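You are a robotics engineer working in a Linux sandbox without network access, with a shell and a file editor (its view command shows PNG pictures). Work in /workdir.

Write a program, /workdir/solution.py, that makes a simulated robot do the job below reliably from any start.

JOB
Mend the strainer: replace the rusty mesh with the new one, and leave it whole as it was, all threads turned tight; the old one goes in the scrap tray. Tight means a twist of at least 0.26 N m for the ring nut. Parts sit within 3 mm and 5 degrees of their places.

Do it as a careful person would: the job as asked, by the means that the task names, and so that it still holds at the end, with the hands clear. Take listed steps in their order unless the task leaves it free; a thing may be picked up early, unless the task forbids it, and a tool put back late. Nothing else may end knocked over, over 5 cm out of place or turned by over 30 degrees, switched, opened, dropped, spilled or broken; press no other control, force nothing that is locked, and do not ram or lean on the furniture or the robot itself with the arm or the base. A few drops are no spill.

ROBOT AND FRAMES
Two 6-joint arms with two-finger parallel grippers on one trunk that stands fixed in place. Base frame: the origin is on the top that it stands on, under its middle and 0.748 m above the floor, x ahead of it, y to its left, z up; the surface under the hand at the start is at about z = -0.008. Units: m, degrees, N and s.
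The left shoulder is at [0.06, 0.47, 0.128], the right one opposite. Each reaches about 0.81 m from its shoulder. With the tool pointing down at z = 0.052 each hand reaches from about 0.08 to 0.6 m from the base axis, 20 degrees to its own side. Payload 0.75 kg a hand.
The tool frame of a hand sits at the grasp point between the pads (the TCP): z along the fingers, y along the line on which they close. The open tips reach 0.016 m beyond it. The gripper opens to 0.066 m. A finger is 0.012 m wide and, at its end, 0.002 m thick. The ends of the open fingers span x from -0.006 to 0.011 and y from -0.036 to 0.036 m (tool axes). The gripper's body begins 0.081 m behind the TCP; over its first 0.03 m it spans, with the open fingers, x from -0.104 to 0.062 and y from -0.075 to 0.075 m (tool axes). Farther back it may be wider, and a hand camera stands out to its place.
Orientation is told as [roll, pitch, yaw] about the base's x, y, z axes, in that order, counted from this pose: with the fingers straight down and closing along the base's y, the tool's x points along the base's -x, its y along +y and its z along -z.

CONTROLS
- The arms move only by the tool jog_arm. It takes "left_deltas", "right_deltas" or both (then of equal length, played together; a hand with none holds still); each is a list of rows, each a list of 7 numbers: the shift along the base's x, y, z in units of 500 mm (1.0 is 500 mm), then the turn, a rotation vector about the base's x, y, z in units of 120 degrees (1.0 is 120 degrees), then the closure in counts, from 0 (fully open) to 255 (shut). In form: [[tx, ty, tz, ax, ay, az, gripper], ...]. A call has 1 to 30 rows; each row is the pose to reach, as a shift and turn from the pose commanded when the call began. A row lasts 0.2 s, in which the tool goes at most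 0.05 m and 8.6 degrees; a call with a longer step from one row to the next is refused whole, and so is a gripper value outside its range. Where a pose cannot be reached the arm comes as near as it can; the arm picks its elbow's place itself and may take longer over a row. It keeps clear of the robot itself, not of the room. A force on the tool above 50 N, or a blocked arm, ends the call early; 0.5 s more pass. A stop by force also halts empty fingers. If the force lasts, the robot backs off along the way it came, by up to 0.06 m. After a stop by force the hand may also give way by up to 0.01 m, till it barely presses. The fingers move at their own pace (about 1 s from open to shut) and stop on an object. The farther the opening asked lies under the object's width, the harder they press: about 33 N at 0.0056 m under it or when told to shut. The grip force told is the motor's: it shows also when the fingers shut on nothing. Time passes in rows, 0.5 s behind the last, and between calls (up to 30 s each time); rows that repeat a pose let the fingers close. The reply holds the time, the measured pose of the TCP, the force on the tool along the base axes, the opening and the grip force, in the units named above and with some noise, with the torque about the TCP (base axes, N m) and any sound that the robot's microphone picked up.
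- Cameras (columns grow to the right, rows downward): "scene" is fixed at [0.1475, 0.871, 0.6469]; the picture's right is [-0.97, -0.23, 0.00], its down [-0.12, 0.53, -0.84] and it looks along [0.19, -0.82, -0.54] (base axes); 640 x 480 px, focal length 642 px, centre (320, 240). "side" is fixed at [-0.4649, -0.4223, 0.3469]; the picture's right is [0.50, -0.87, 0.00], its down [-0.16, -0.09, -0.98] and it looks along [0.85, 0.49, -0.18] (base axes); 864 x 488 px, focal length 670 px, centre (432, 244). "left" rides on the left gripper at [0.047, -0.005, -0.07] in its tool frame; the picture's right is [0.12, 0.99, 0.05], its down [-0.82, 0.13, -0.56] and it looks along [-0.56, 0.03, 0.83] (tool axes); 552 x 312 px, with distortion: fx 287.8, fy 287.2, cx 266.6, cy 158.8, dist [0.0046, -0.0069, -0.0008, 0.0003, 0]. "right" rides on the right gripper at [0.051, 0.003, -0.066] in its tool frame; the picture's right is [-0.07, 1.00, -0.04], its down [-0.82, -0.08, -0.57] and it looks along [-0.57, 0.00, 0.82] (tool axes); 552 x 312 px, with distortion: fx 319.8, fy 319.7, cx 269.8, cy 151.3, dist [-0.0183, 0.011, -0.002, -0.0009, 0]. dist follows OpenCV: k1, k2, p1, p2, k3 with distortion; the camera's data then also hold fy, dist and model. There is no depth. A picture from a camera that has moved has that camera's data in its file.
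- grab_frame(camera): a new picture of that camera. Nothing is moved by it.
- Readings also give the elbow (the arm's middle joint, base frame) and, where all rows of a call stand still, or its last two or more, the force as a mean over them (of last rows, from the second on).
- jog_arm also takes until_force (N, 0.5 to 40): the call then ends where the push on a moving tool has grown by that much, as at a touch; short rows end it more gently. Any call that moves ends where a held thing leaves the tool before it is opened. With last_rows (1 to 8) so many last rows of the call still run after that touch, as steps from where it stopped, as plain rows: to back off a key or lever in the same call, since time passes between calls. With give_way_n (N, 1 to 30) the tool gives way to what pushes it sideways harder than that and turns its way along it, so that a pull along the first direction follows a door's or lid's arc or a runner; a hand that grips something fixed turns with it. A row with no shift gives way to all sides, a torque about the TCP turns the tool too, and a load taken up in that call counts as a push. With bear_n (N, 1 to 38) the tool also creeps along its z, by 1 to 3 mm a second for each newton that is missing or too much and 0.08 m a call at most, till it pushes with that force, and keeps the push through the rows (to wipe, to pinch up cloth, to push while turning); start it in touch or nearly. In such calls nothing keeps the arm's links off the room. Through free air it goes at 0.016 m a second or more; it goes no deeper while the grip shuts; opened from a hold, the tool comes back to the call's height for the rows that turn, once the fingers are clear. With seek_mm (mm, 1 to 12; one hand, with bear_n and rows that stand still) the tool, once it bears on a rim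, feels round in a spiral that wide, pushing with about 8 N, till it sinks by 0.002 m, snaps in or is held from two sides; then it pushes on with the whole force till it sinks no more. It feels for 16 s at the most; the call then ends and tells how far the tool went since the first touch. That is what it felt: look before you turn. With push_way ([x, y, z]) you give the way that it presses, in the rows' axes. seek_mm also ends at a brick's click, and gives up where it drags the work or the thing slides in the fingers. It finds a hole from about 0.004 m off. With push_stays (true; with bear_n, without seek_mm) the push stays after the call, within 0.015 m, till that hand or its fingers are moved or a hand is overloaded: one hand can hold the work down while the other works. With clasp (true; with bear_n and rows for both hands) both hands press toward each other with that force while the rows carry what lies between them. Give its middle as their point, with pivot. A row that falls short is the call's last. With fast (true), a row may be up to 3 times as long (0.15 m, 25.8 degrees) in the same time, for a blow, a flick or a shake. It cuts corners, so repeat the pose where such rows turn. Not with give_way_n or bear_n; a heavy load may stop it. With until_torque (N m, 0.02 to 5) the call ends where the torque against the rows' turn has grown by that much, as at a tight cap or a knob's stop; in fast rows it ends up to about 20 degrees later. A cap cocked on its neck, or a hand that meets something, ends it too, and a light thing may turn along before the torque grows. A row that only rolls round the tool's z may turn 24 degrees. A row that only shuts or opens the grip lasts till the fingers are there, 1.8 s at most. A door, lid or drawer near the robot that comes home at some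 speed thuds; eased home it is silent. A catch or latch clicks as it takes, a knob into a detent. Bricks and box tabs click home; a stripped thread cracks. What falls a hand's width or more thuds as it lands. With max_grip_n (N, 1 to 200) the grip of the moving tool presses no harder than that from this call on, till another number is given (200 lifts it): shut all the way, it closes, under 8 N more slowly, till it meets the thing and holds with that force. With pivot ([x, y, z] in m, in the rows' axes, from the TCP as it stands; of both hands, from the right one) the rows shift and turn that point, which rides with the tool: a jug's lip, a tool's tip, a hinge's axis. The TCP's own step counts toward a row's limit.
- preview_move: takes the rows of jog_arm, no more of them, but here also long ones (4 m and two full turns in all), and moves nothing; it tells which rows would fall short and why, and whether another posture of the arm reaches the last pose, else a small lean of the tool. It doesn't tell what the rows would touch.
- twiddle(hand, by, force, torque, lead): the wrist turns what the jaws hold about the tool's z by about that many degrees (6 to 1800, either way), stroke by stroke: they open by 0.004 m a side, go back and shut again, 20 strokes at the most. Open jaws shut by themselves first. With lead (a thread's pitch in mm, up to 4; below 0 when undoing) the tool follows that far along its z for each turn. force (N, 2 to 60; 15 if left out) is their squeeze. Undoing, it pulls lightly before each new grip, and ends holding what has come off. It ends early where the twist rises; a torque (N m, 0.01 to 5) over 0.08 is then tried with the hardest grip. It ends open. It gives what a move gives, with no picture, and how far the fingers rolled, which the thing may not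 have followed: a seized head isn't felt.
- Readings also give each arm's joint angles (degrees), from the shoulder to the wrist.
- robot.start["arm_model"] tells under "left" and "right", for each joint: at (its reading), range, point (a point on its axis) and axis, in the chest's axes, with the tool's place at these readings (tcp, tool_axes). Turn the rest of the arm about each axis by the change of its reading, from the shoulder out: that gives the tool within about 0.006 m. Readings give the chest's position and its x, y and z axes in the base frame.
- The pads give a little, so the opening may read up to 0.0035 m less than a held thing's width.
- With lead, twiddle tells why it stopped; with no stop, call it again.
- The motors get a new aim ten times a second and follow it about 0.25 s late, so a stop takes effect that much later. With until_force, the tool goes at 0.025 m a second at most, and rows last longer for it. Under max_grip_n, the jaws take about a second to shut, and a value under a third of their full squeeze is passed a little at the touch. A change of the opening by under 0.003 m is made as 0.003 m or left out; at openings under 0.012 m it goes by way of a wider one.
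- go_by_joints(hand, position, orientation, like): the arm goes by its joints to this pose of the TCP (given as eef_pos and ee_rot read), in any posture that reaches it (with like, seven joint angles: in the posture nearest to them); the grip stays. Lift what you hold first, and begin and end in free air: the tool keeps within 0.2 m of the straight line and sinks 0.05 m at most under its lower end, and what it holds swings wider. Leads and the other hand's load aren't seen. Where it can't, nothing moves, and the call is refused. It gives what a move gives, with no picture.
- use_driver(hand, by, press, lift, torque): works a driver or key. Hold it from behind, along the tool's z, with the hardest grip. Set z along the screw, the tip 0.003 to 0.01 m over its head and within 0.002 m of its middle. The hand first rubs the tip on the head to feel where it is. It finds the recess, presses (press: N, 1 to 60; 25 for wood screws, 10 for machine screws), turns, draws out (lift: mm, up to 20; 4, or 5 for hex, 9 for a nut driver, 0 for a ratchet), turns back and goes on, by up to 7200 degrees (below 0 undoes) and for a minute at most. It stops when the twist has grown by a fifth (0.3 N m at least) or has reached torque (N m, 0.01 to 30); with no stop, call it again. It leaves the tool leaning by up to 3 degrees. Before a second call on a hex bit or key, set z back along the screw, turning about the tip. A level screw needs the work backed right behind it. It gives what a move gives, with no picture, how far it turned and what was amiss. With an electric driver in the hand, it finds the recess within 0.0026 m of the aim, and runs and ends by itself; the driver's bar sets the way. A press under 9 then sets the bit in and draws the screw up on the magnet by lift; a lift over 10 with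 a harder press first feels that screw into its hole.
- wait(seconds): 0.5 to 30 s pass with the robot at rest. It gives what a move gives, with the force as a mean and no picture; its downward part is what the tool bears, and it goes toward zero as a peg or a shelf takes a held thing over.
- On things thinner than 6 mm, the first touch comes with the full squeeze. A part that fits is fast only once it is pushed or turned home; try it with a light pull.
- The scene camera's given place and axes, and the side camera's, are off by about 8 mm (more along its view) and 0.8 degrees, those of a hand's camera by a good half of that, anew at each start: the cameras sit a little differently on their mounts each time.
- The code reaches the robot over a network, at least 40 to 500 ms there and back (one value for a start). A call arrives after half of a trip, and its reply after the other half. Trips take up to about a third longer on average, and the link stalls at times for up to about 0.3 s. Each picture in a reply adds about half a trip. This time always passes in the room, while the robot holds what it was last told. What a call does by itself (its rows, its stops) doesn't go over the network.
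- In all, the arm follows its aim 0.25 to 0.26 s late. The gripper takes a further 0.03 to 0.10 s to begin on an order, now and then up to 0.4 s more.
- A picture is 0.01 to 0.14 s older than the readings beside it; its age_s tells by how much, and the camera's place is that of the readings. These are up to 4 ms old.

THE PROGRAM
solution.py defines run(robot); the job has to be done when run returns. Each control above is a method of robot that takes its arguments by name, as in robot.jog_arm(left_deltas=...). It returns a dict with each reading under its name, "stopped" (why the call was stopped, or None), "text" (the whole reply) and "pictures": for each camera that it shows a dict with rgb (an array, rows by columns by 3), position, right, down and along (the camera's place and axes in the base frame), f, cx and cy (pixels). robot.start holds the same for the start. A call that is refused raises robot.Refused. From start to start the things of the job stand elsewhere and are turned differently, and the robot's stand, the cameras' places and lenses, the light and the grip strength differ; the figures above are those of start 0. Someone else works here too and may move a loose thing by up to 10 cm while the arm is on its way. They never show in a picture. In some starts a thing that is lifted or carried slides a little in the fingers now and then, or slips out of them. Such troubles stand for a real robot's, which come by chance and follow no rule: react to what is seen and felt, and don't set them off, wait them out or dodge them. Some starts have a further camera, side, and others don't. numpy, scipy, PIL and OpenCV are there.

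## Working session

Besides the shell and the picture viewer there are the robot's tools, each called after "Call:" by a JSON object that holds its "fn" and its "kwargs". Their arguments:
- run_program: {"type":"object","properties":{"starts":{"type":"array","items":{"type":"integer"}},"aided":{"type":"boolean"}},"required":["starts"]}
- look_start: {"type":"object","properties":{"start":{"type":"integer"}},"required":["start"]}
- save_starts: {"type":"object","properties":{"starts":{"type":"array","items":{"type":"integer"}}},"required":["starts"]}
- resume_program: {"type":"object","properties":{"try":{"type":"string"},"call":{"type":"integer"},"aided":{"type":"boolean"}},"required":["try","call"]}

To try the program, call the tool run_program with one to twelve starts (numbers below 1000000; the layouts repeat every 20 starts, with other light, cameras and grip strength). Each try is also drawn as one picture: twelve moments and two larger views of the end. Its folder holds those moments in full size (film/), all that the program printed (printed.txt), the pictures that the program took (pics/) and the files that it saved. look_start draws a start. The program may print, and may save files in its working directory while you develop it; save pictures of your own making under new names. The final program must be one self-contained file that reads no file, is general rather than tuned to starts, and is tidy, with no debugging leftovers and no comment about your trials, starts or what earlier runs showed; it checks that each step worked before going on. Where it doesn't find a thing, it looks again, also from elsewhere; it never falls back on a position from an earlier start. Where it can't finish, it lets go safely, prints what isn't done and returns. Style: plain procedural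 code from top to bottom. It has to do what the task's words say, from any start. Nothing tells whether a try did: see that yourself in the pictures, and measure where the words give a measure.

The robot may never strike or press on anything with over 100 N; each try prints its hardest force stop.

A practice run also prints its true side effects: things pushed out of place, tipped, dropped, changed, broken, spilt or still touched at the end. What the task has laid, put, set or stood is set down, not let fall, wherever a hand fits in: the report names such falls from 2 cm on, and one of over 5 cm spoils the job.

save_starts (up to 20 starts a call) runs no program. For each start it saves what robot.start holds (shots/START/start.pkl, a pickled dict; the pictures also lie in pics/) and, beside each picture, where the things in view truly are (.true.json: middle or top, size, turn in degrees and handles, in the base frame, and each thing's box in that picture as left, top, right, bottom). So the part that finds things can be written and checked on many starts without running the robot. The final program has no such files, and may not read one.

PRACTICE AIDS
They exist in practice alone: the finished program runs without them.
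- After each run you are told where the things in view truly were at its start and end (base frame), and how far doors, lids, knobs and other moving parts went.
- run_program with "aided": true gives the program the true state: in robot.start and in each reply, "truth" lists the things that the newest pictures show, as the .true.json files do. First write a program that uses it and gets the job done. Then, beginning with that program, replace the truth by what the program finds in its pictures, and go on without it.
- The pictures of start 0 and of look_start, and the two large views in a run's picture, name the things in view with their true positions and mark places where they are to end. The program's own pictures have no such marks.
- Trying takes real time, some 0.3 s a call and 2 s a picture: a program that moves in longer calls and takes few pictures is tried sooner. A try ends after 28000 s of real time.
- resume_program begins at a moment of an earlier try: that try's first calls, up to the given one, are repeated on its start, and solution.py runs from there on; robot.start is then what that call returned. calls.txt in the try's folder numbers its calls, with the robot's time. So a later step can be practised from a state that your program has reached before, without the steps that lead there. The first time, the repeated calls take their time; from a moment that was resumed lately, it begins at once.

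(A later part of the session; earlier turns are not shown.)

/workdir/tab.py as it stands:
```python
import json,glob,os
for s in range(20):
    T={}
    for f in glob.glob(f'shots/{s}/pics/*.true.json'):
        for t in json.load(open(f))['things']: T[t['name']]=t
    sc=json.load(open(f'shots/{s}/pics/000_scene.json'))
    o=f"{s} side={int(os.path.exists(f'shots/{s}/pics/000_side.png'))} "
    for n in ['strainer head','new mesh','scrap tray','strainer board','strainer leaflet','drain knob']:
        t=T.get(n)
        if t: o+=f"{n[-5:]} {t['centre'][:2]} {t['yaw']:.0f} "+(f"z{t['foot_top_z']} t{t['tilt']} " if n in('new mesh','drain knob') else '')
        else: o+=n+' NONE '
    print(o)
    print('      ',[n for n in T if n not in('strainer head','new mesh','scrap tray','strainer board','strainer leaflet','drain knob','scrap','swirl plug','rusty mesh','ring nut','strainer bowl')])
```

View /tmp/s0.png

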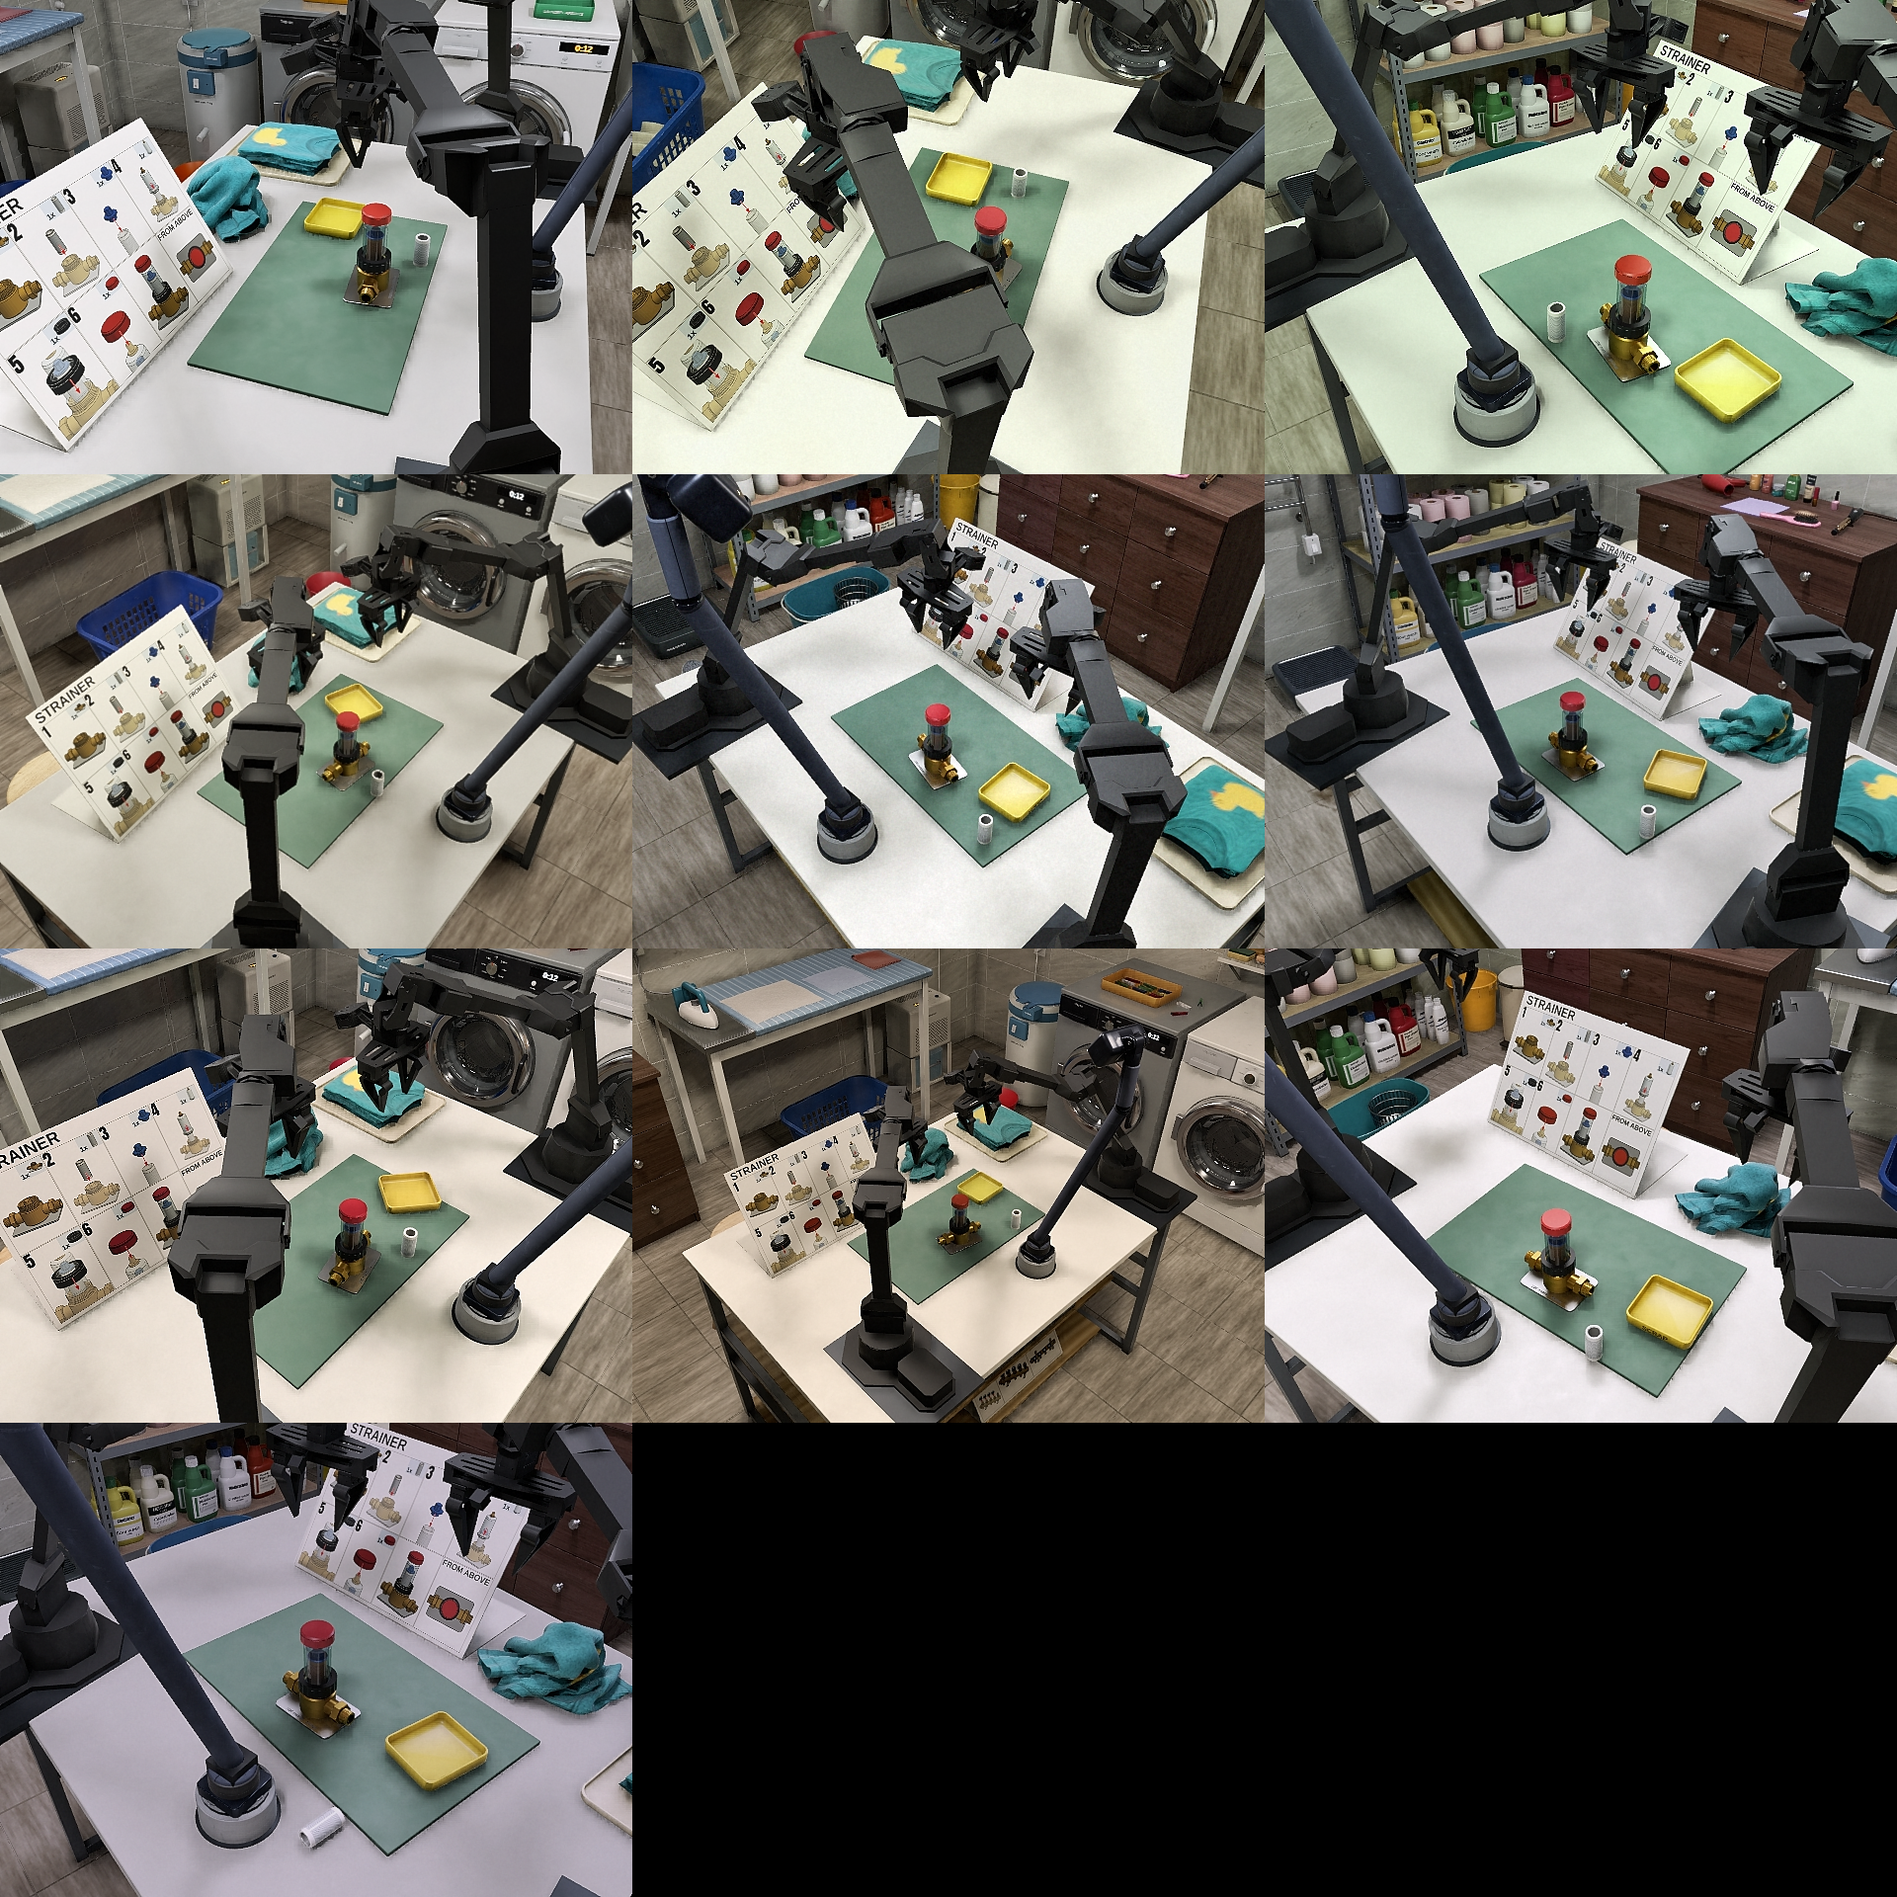

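View /tmp/s1.png

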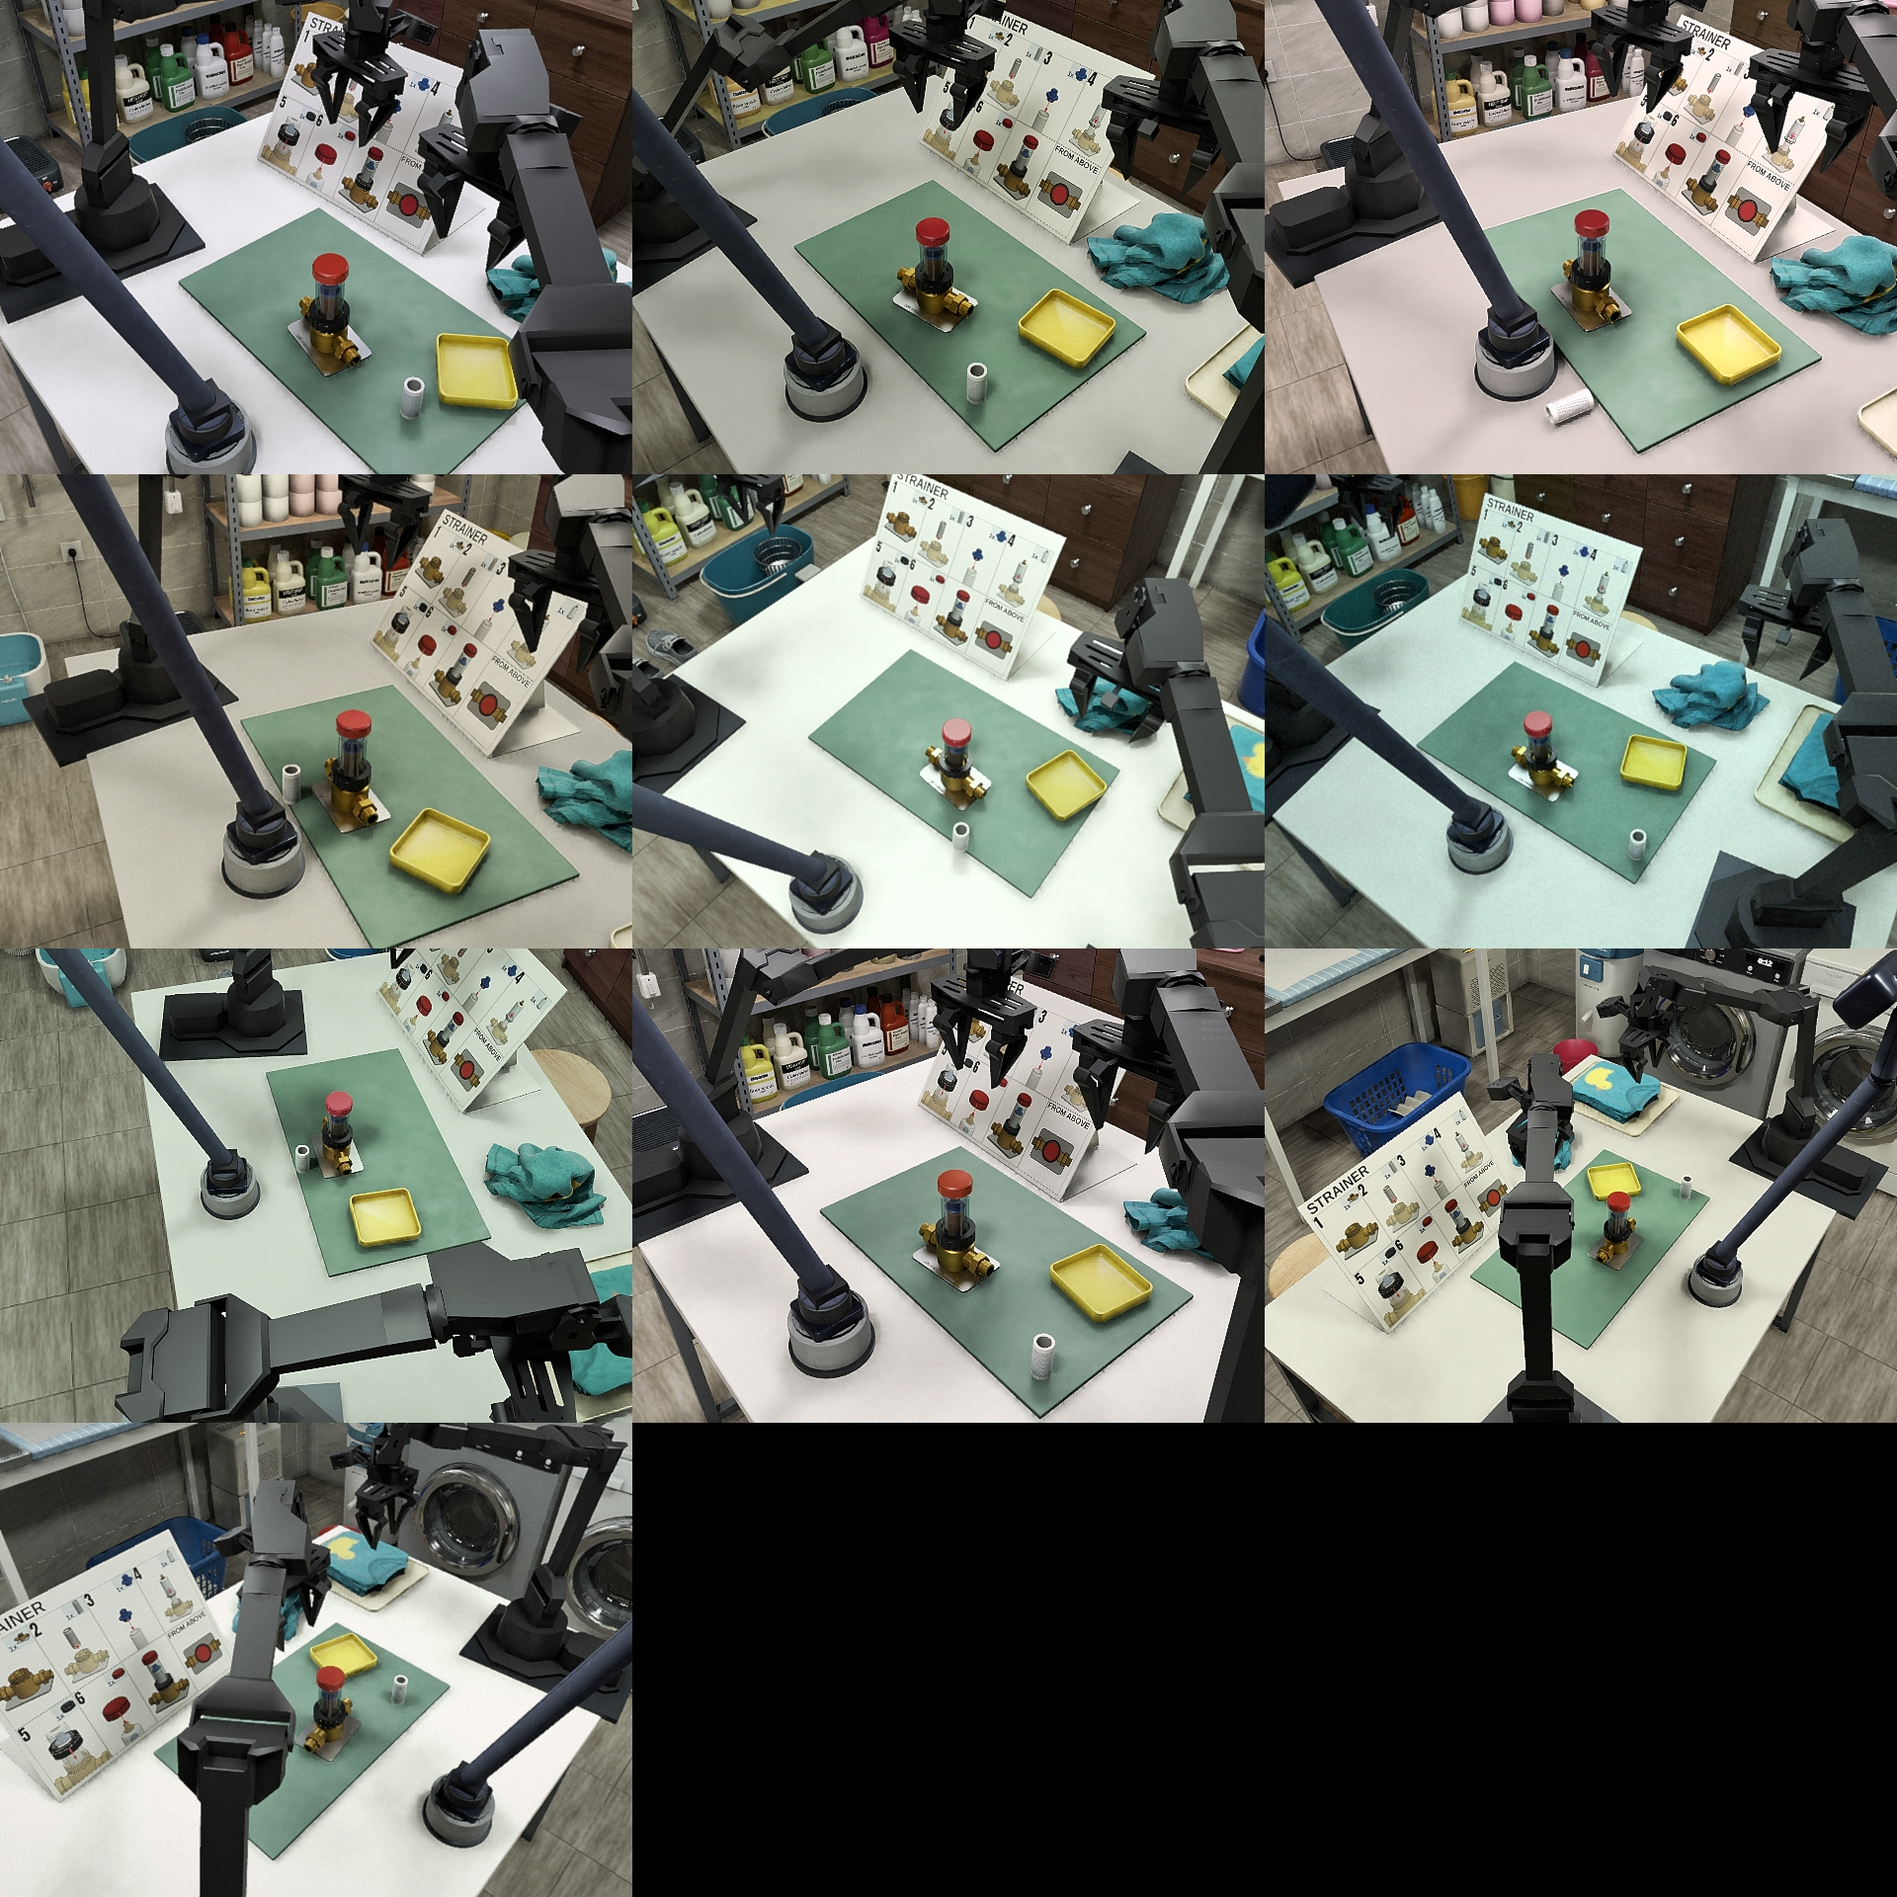

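Call:
{"fn": "save_starts", "kwargs": {"starts": [20,21,22,23,24,25,26,27,28,29,30,31,32,33,34,35,36,37,38,39]}}

```text
shots/20: start.pkl, pics/000_scene.true.json, pics/000_right.true.json, pics/000_left.true.json, pics/000_side.true.json
shots/21: start.pkl, pics/000_scene.true.json, pics/000_right.true.json, pics/000_left.true.json, pics/000_side.true.json
shots/22: start.pkl, pics/000_scene.true.json, pics/000_right.true.json, pics/000_left.true.json, pics/000_side.true.json
shots/23: start.pkl, pics/000_scene.true.json, pics/000_right.true.json, pics/000_left.true.json, pics/000_side.true.json
shots/24: start.pkl, pics/000_scene.true.json, pics/000_right.true.json, pics/000_left.true.json, pics/000_side.true.json
shots/25: start.pkl, pics/000_scene.true.json, pics/000_right.true.json, pics/000_left.true.json, pics/000_side.true.json
shots/26: start.pkl, pics/000_scene.true.json, pics/000_right.true.json, pics/000_left.true.json, pics/000_side.true.json
shots/27: start.pkl, pics/000_scene.true.json, pics/000_right.true.json, pics/000_left.true.json, pics/000_side.true.json
shots/28: start.pkl, pics/000_scene.true.json, pics/000_right.true.json, pics/000_left.true.json, pics/000_side.true.json
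shots/29: start.pkl, pics/000_scene.true.json, pics/000_right.true.json, pics/000_left.true.json, pics/000_side.true.json
shots/30: start.pkl, pics/000_scene.true.json, pics/000_right.true.json, pics/000_left.true.json, pics/000_side.true.json
shots/31: start.pkl, pics/000_scene.true.json, pics/000_right.true.json, pics/000_left.true.json, pics/000_side.true.json
shots/32: start.pkl, pics/000_scene.true.json, pics/000_right.true.json, pics/000_left.true.json, pics/000_side.true.json
shots/33: start.pkl, pics/000_scene.true.json, pics/000_right.true.json, pics/000_left.true.json, pics/000_side.true.json
shots/34: start.pkl, pics/000_scene.true.json, pics/000_right.true.json, pics/000_left.true.json, pics/000_side.true.json
shots/35: start.pkl, pics/000_scene.true.json, pics/000_right.true.json, pics/000_left.true.json, pics/000_side.true.json
shots/36: start.pkl, pics/000_scene.true.json, pics/000_right.true.json, pics/000_left.true.json, pics/000_side.true.json
shots/37: start.pkl, pics/000_scene.true.json, pics/000_right.true.json, pics/000_left.true.json, pics/000_side.true.json
shots/38: start.pkl, pics/000_scene.true.json, pics/000_right.true.json, pics/000_left.true.json, pics/000_side.true.json
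shots/39: start.pkl, pics/000_scene.true.json, pics/000_right.true.json, pics/000_left.true.json, pics/000_side.true.json
```

```bash
cd /workdir; mkdir -p dev; cat > dev/lib0.py <<'E'
import numpy as np, cv2, pickle, json
from scipy.spatial.transform import Rotation as Rot
R0=np.diag([-1.,1,-1])
def rot(rpy): return Rot.from_euler('xyz',rpy,degrees=True).as_matrix()@R0
def rv(v): return Rot.from_rotvec(np.radians(v)).as_matrix()
class S: pass
G=S()
def init(robot):
    G.r=robot; G.last=robot.start; G.cmd={}; G.grip={'left':0,'right':0}; G.log=[]
    for h in('left','right'):
        G.cmd[h]=pose(h)
def pose(h,r=None):
    r=r or G.last
    return np.array(r[h+'_eef_pos']),rot(r[h+'_ee_rot'])
def show(h,tag=''):
    r=G.last
    print(tag,'t',r['t'],h,'p',r[h+'_eef_pos'],'r',r[h+'_ee_rot'],'F',r[h+'_contact_force'],'T',r[h+'_ft_torque'],'w',r[h+'_width'],'g',r[h+'_gripper_force'],'cmd-p',np.round((G.cmd[h][0]-pose(h)[0])*1000,1),'stop',r['stopped'])
def extra():
    for l in G.last['text'].split('\n'):
        if not l.startswith(('t:','left_','right_','chest')): print('   >>',l)
def move(h,p=None,R=None,g=None,step=0.03,astep=8,hold=0,**kw):
    p0,Ra=G.cmd[h]
    p=p0 if p is None else np.array(p,float); R=Ra if R is None else R
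    if g is not None: G.grip[h]=g
    w=np.degrees(Rot.from_matrix(R@Ra.T).as_rotvec())
    n=max(1,int(np.ceil(max(np.linalg.norm(p-p0)/step,np.linalg.norm(w)/astep))))
    fr=[(i+1)/n for i in range(n)]+[1]*hold
    done=0
    while fr:
        c,fr=fr[:30],fr[30:]
        rows=[list((p-p0)*(f-done)/0.5)+list(w*(f-done)/120)+[G.grip[h]] for f in c]
        G.last=G.r.jog_arm(**{h+'_deltas':[[float(x) for x in r] for r in rows]},**kw)
        done=c[-1]
        if G.last['stopped']: break
    G.cmd[h]=(p,R)
    return G.last
def snap(cam,tag=''):
    r=G.r.grab_frame(camera=cam)
    G.log.append((tag,cam,r,G.last))
    return r
def truth(r,tag=''):
    for t in r.get('truth',[]):
        if t['name'] in('new mesh','swirl plug','strainer bowl','ring nut','drain knob','rusty mesh','strainer head'):
            print('  T',tag,t['name'],t['centre'],t['yaw'],t['tilt'],t['foot_top_z'])
def thing(r,n):
    return [t for t in r['truth'] if t['name']==n][0]
def save():
    pickle.dump(G.log,open('log.pkl','wb'))
E
cat > dev/e1.py <<'E'
def run(robot):
    init(robot)
    print(robot.start.keys()); print(robot.start['truth']); print([a for a in dir(robot) if not a.startswith('_')])
    k=np.array(thing(robot.start,'drain knob')['centre'])
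    r=move('right',[0.25,-0.25,0.27]); print(r.keys(), r.get('pictures',{}).keys()); print(r['text'])
    r=move('left',[0.40,0.20,0.20],rot([0,-25,0])); show('left')
    r=snap('left'); print(r.keys()); print(r['text'])
    r=move('left',[0.45,0.12,0.16],rot([0,-25,0])); show('left'); snap('left')
    r=move('left',[0.45,0.30,0.16],rot([0,-25,0])); show('left'); snap('left')
    r=move('left',[0.30,0.15,0.22],rot([0,0,0])); show('left')
    r=move('left',k+[-0.06,0,0.05],rot([0,0,0])); show('left'); snap('left')
    r=move('left',k+[0,0,0.05],rot([0,0,0])); show('left'); snap('left')
    r=move('left',k+[0,0,0.05],rot([0,0,-70])); show('left'); snap('left')
    r=move('right',k+[0,-0.09,-0.04],rot([0,0,0])@np.eye(3) if 0 else rv([0,0,70])@rot([0,-55,0])); show('right'); snap('right')
    snap('side'); snap('scene')
    print(robot.preview_move(left_deltas=[[0,-0.6,0,0,0,0,0]])['text'])
    save()
E
cat dev/lib0.py dev/e1.py > solution.py
```

```text
(no output)
```

Call:
{"fn": "run_program", "kwargs": {"starts": [0], "aided": true}}

```text
start 0: the program ran to its end; ended at 23 s after 19 calls; force stops 0; side effects: none; picture: runs/003_start0/film.png
truly, at the start (base frame, m): new mesh middle [0.179, -0.057, 0.028], turned 170.0 degrees; swirl plug middle [0.251, 0.028, 0.104], turned -91.0 degrees; strainer bowl middle [0.251, 0.028, 0.098], turned -91.0 degrees; ring nut middle [0.251, 0.028, 0.057], turned -91.0 degrees; drain knob middle [0.251, 0.028, 0.142], turned -91.0 degrees; rusty mesh middle [0.251, 0.028, 0.074], turned -91.0 degrees; scrap top [0.351, -0.157, 0.004], turned 83.0 degrees; strainer head middle [0.251, 0.028, 0.03], turned -91.0 degrees; strainer board middle [0.312, 0.033, -0.004], turned -95.0 degrees;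 scrap tray middle [0.351, -0.157, 0.011], turned 83.0 degrees; teal t-shirt middle [0.581, -0.168, 0.024], its own corners (two of the hem, then the upper outer ends) [[0.66, -0.171, -0.006], [0.587, -0.172, -0.006], [0.541, -0.065, -0.007], [0.628, -0.249, -0.007]], the middle of its top edge [0.499, -0.137, -0.003], 20% lying open; strainer leaflet middle [0.627, 0.222, 0.125], turned -100.0 degrees
truly, at the end (base frame, m): new mesh middle [0.179, -0.057, 0.028], turned 170.0 degrees; swirl plug middle [0.251, 0.028, 0.104], turned -91.0 degrees; strainer bowl middle [0.251, 0.028, 0.098], turned -91.0 degrees; ring nut middle [0.251, 0.028, 0.057], turned -91.0 degrees; drain knob middle [0.251, 0.028, 0.142], turned -91.0 degrees; rusty mesh middle [0.251, 0.028, 0.074], turned -91.0 degrees; scrap top [0.351, -0.157, 0.004], turned 83.0 degrees; strainer head middle [0.251, 0.028, 0.03], turned -91.0 degrees; scrap tray middle [0.351, -0.157, 0.011], turned 83.0 degrees; strainer board middle [0.312, 0.033, -0.004], turned -95.0 degrees; teal t-shirt middle [0.581, -0.168, 0.024], its own corners (two of the hem, then the upper outer ends) [[0.66, -0.171, -0.006], [0.587, -0.172, -0.006], [0.541, -0.065, -0.007], [0.628, -0.249, -0.007]], the middle of its top edge [0.499, -0.137, -0.003], 20% lying open; strainer leaflet middle [0.627, 0.222, 0.125], turned -100.0 degrees
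, 'left_width', 'left_gripper_force', 'left_joint angles', 'left_elbow', 'right_eef_pos', 'right_ee_rot', 'right_contact_force', 'right_ft_torque', 'right_width', 'right_gripper_force', 'right_joint angles', 'right_elbow', "right joints allow a turn about the tool's z of", 'chest position', 'chest axes', 'truth', 'pictures']) dict_keys([])
t: 1.9
left_eef_pos: [0.2763, 0.0897, 0.2763]
left_ee_rot: [1.0, 0.4, 0.0]
left_contact_force: [-1.3, 5.1, -4.0]
left_ft_torque: [-0.1, -0.02, -0.03]
left_width: 0.066
left_gripper_force: 0.1
left_joint angles: [60.4, 18.8, 0.0, 55.0, -0.1, 107.2, 60.3]
left_elbow: [0.1358, 0.3369, 0.3932]
right_eef_pos: [0.2519, -0.2497, 0.2697]
right_ee_rot: [-0.8, 0.7, 0.0]
right_contact_force: [2.3, 2.9, 2.5]
right_ft_torque: [-0.09, 0.05, 0.0]
right_width: 0.066
right_gripper_force: 0.0
right_joint angles: [48.9, -11.6, 0.0, 94.8, 0.1, 97.9, 48.9]
right_elbow: [0.059, -0.472, 0.4339]
right joints allow a turn about the tool's z of: [120.0, -220.0]
chest position: [-0.0, -0.0001, 0.1279]
chest axes: [[1.0, 0.0, 0.0], [0.0, 1.0, 0.0], [0.0, 0.0, 1.0]]
 t 4.0 left p [0.3983, 0.199, 0.195] r [0.7, -23.8, -0.7] F [3.6, -2.8, 1.8] T [0.0, 0.08, 0.02] w 0.066 g 0.1 cmd-p [1.7 1.  5. ] stop None
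dict_keys(['stopped', 'text', 'taken', 'truth', 'pictures'])
taken
 t 6.0 left p [0.4467, 0.1251, 0.1618] r [-0.3, -24.7, -0.4] F [-3.2, 4.1, -1.1] T [-0.06, -0.02, -0.04] w 0.066 g 0.1 cmd-p [ 3.3 -5.1 -1.8] stop None
 t 8.3 left p [0.4508, 0.2986, 0.1553] r [0.1, -23.9, -0.4] F [3.5, -2.2, 0.3] T [0.05, 0.05, 0.02] w 0.066 g 0.0 cmd-p [-0.8  1.4  4.7] stop None
 t 11.3 left p [0.2989, 0.1533, 0.2209] r [-0.4, -0.5, -0.3] F [-2.3, 3.3, -1.3] T [0.0, -0.11, 0.02] w 0.066 g 0.0 cmd-p [ 1.1 -3.3 -0.9] stop None
 t 13.3 left p [0.1909, 0.0303, 0.194] r [-0.3, -0.3, -0.2] F [-1.0, 4.8, -2.3] T [-0.09, 0.01, -0.01] w 0.066 g 0.1 cmd-p [ 0.1 -2.3 -2. ] stop None
 t 14.8 left p [0.2455, 0.0322, 0.1955] r [-0.2, -0.4, -0.1] F [-1.7, 5.5, -1.8] T [-0.09, -0.04, 0.02] w 0.066 g 0.1 cmd-p [ 5.5 -4.2 -3.5] stop None
 t 17.9 left p [0.2485, 0.0303, 0.1926] r [-1.1, 0.1, -69.8] F [-1.9, 1.8, -1.2] T [-0.04, -0.04, 0.02] w 0.066 g 0.1 cmd-p [ 2.5 -2.3 -0.6] stop None
 t 21.4 right p [0.2481, -0.0864, 0.1296] r [6.4, -49.1, 58.5] F [1.2, -0.6, 2.5] T [-0.11, 0.11, 0.12] w 0.066 g 0.0 cmd-p [  2.9  24.4 -27.6] stop None
left hand would fall short: row 1 (row 1: the arm is stretched; short by 0.231 m and 0.0 degrees; no clear posture reaches the last pose from here)
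```

```bash
cd /workdir; ls runs/003_start0 runs/003_start0/pics; cat runs/003_start0/calls.txt | cut -c1-200 | head -30; sed -i 's/range(20)/range(20,40)/' tab.py; python3 tab.py | grep -v '^  '
cat > mont.py <<'E'
import sys
from PIL import Image, ImageDraw
def mont(files,cols,scale=1.0,out='/tmp/m.png',crop=None):
    ims=[Image.open(f).convert('RGB') if isinstance(f,str) else Image.fromarray(f) for f in files]
    if crop: ims=[i.crop(crop) for i in ims]
    ims=[i.resize((int(i.width*scale),int(i.height*scale)),Image.LANCZOS) for i in ims]
    w=max(i.width for i in ims);h=max(i.height for i in ims)
    W=Image.new('RGB',(w*cols,h*((len(ims)+cols-1)//cols)))
    for k,i in enumerate(ims):
        if isinstance(files[k],str): ImageDraw.Draw(i).text((2,2),files[k].split('/')[-1],fill=(255,0,255))
        W.paste(i,(w*(k%cols),h*(k//cols)))
    W.save(out)
if __name__=='__main__':
    mont(sys.argv[3:],int(sys.argv[1]),float(sys.argv[2]))
E
python3 mont.py 2 1.4 $(ls runs/003_start0/pics/*{left,right}.png | grep -v 000_)
```

```text
runs/003_start0:
calls.txt
film
film.png
log.pkl
pics
printed.txt
solution.py

runs/003_start0/pics:
000_left.json
000_left.png
000_right.json
000_right.png
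000_scene.json
000_scene.png
000_side.json
000_side.png
003_left.json
003_left.png
006_left.json
006_left.png
008_left.json
008_left.png
012_left.json
012_left.png
014_left.json
014_left.png
017_left.json
017_left.png
019_right.json
019_right.png
020_side.json
020_side.png
021_scene.json
021_scene.png
1 1.9 s jog_arm
2 4.0 s jog_arm
3 4.3 s grab_frame
4 6.0 s jog_arm
5 6.2 s grab_frame
6 8.3 s jog_arm
7 8.7 s grab_frame
8 11.3 s jog_arm
9 13.3 s jog_arm
10 13.6 s grab_frame
11 14.8 s jog_arm
12 15.1 s grab_frame
13 17.9 s jog_arm
14 18.2 s grab_frame
15 21.4 s jog_arm
16 21.7 s grab_frame
17 22.1 s grab_frame
18 22.5 s grab_frame
19 23.0 s preview_move
20 side=1  head [0.251, 0.028] -91  mesh [0.179, -0.057] 170 z[0.0, 0.055] t0  tray [0.351, -0.157] 83 board [0.312, 0.033] -95 aflet [0.627, 0.222] -100  knob [0.251, 0.028] -91 z[0.134, 0.15] t0 
21 side=1  head [0.211, 0.106] -94  mesh [0.253, -0.095] 156 z[0.008, 0.063] t0  tray [0.361, -0.063] 101 board [0.282, 0.099] -79 aflet [0.529, 0.331] -85  knob [0.211, 0.106] -94 z[0.141, 0.157] t0 
22 side=1  head [0.199, -0.047] -109  mesh [0.145, 0.042] 1 z[0.002, 0.057] t0  tray [0.24, -0.184] 173 board [0.263, -0.032] -100 aflet [0.582, 0.11] -103  knob [0.199, -0.047] -109 z[0.135, 0.151] t0 
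23 side=1  head [0.259, 0.061] -91  mesh [0.17, 0.067] 51 z[0.001, 0.056] t0  tray [0.374, -0.094] -16 board [0.316, 0.061] -85 aflet [0.59, 0.322] -78  knob [0.259, 0.061] -91 z[0.134, 0.15] t0 
24 side=1  head [0.239, 0.008] -105  mesh [0.171, -0.18] -144 z[0.0, 0.055] t0  tray [0.287, -0.153] 2 board [0.302, 0.014] -96 aflet [0.616, 0.18] -93  knob [0.239, 0.008] -105 z[0.133, 0.149] t0 
25 side=1  head [0.2, 0.042] -102  mesh [0.122, -0.185] 155 z[0.001, 0.056] t0  tray [0.28, -0.145] 17 board [0.263, 0.028] -102 aflet [0.584, 0.165] -106  knob [0.2, 0.042] -102 z[0.134, 0.15] t0 
26 side=1  head [0.236, 0.073] -76  mesh [0.178, -0.024] -104 z[0.003, 0.058] t0  tray [0.267, -0.151] 50 board [0.292, 0.062] -90 aflet [0.592, 0.289] -93  knob [0.236, 0.073] -76 z[0.137, 0.153] t0 
27 side=1  head [0.205, 0.088] -102  mesh [0.131, -0.065] -40 z[0.006, 0.061] t0  tray [0.311, -0.107] 92 board [0.259, 0.076] -91 aflet [0.534, 0.332] -91  knob [0.205, 0.088] -102 z[0.139, 0.155] t0 
28 side=1  head [0.171, -0.037] -83  mesh [0.106, -0.172] 66 z[0.003, 0.058] t0  tray [0.24, -0.212] -80 board [0.236, -0.02] -84 aflet [0.511, 0.221] -88  knob [0.171, -0.037] -83 z[0.136, 0.152] t0 
29 side=1  head [0.21, 0.035] -97  mesh [0.043, -0.104] 79 z[-0.005, 0.025] t90  tray [0.235, -0.152] 161 board [0.265, 0.021] -103 aflet [0.582, 0.117] -99  knob [0.21, 0.035] -97 z[0.139, 0.155] t0 
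30 side=1  head [0.22, 0.069] -92  mesh [0.241, -0.088] 146 z[-0.002, 0.053] t0  tray [0.351, -0.09] -129 board [0.274, 0.079] -82 aflet [0.512, 0.371] -78  knob [0.22, 0.069] -92 z[0.131, 0.147] t0 
31 side=1  head [0.207, -0.016] -88  mesh [0.111, -0.169] 177 z[0.002, 0.057] t0  tray [0.28, -0.202] 89 board [0.258, -0.019] -101 aflet [0.591, 0.085] -102  knob [0.207, -0.016] -88 z[0.135, 0.151] t0 
32 side=1  head [0.158, 0.03] -101  mesh [0.002, -0.092] -99 z[-0.006, 0.025] t90  tray [0.233, -0.163] 79 board [0.222, 0.017] -101 aflet [0.553, 0.122] -101  knob [0.158, 0.03] -101 z[0.138, 0.154] t0 
33 side=1  head [0.163, 0.027] -101  mesh [0.098, 0.081] 114 z[0.003, 0.058] t0  tray [0.198, -0.122] -160 board [0.232, 0.026] -101 aflet [0.55, 0.176] -102  knob [0.163, 0.027] -101 z[0.136, 0.152] t0 
34 side=1  head [0.288, -0.043] -100  mesh [0.189, -0.121] -48 z[0.001, 0.056] t0  tray [0.384, -0.211] 159 board [0.343, -0.019] -93 aflet [0.657, 0.209] -94  knob [0.288, -0.043] -100 z[0.135, 0.151] t0 
35 side=1  head [0.169, -0.026] -98  mesh [0.097, -0.242] -20 z[0.006, 0.061] t0  tray [0.278, -0.201] 101 board [0.233, -0.035] -98 aflet [0.554, 0.178] -100  knob [0.169, -0.026] -98 z[0.139, 0.155] t0 
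36 side=1  head [0.204, 0.078] -79  mesh [0.137, 0.047] 162 z[0.001, 0.056] t0  tray [0.274, -0.08] -174 board [0.267, 0.091] -79 aflet [0.499, 0.396] -73  knob [0.204, 0.078] -79 z[0.134, 0.15] t0 
37 side=1  head [0.215, 0.012] -84  mesh [0.17, -0.206] -156 z[-0.001, 0.054] t0  tray [0.334, -0.156] 81 board [0.274, 0.001] -90 aflet [0.547, 0.223] -93  knob [0.215, 0.012] -84 z[0.132, 0.148] t0 
38 side=1  head [0.217, 0.046] -85  mesh [0.184, -0.182] -75 z[0.0, 0.055] t0  tray [0.336, -0.107] -130 board [0.273, 0.041] -87 aflet [0.544, 0.291] -86  knob [0.217, 0.046] -85 z[0.133, 0.149] t0 
39 side=1  head [0.264, -0.016] -88  mesh [0.203, -0.164] -163 z[-0.001, 0.054] t0  tray [0.35, -0.191] -114 board [0.313, -0.029] -96 aflet [0.624, 0.149] -92  knob [0.264, -0.016] -88 z[0.133, 0.149] t0 
```

View /tmp/m.png

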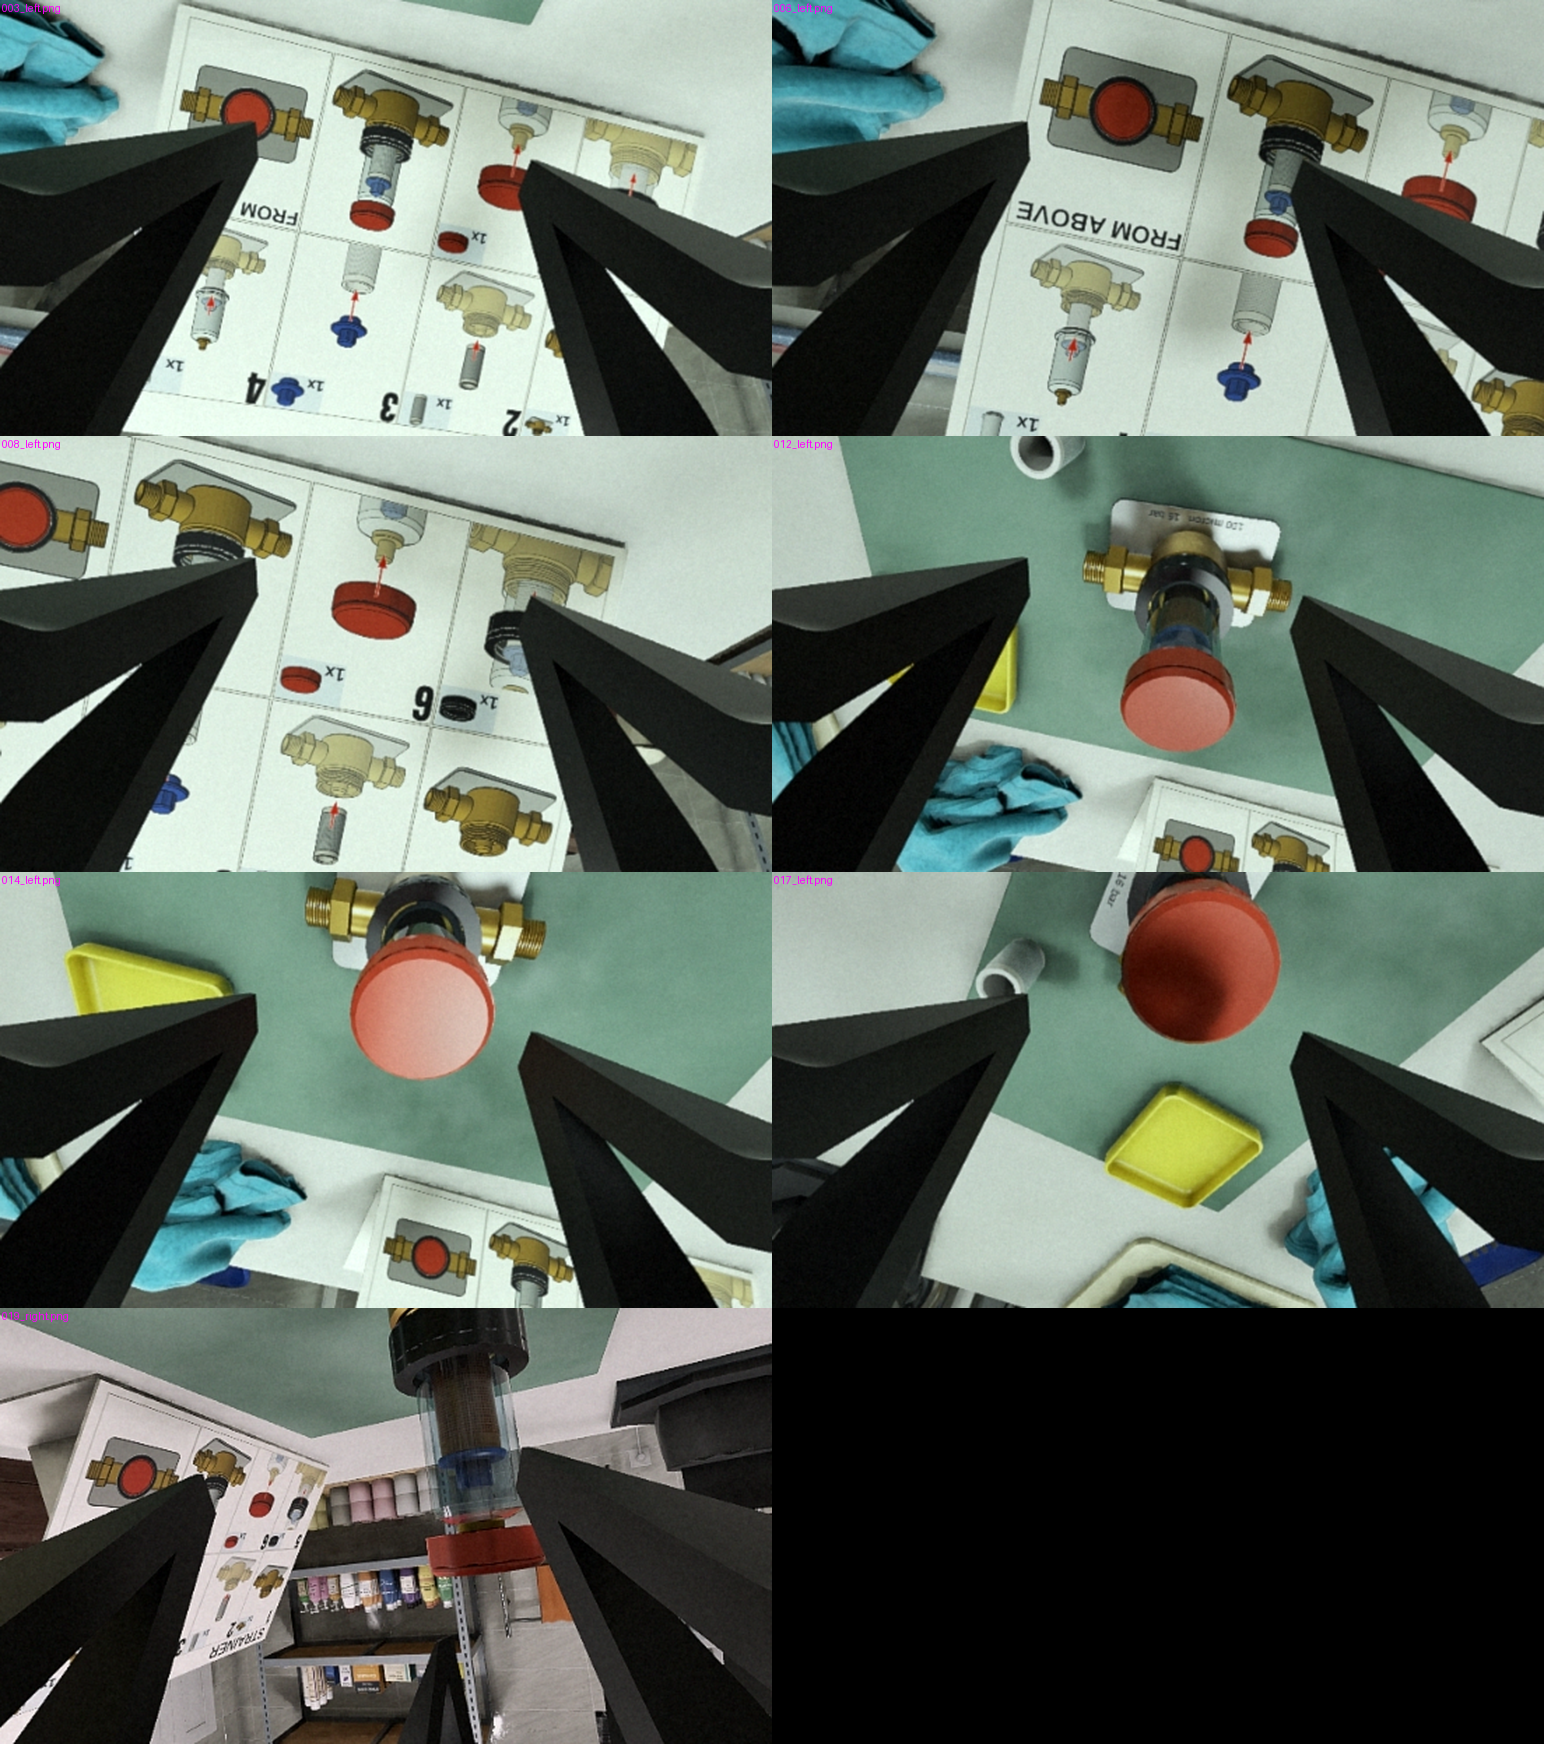

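```bash
cd /workdir; cat > /tmp/a.py <<'E'
import pickle,numpy as np,sys
sys.path.insert(0,'dev'); from lib0 import *
from mont import mont
ims=[]
for s in range(40):
    d=pickle.load(open(f'shots/{s}/start.pkl','rb'))
    for h in('left','right'):
        c=d['pictures'][h]; p,R=pose(h,d)
        C=np.array([c['right'],c['down'],c['along']]).T
        if s<12: print(s,h,np.round(R.T@(c['position']-p)*1000,1),np.round(Rot.from_matrix(R.T@C).as_euler('zxy',degrees=True),1),c['f'],c['cx'],c['cy'],c['rgb'].shape,d[h+'_eef_pos'],d[h+'_ee_rot'])
        if s<12: ims.append(c['rgb'])
mont(ims,4,0.7)
E
PYTHONPATH=. python3 /tmp/a.py
```

```text
Traceback (most recent call last):
  File "/tmp/a.py", line 2, in <module>
    sys.path.insert(0,'dev'); from lib0 import *
                              ^^^^^^^^^^^^^^^^^^
  File "/workdir/dev/lib0.py", line 1, in <module>
    import numpy as np, cv2, pickle, json
ModuleNotFoundError: No module named 'cv2'
```

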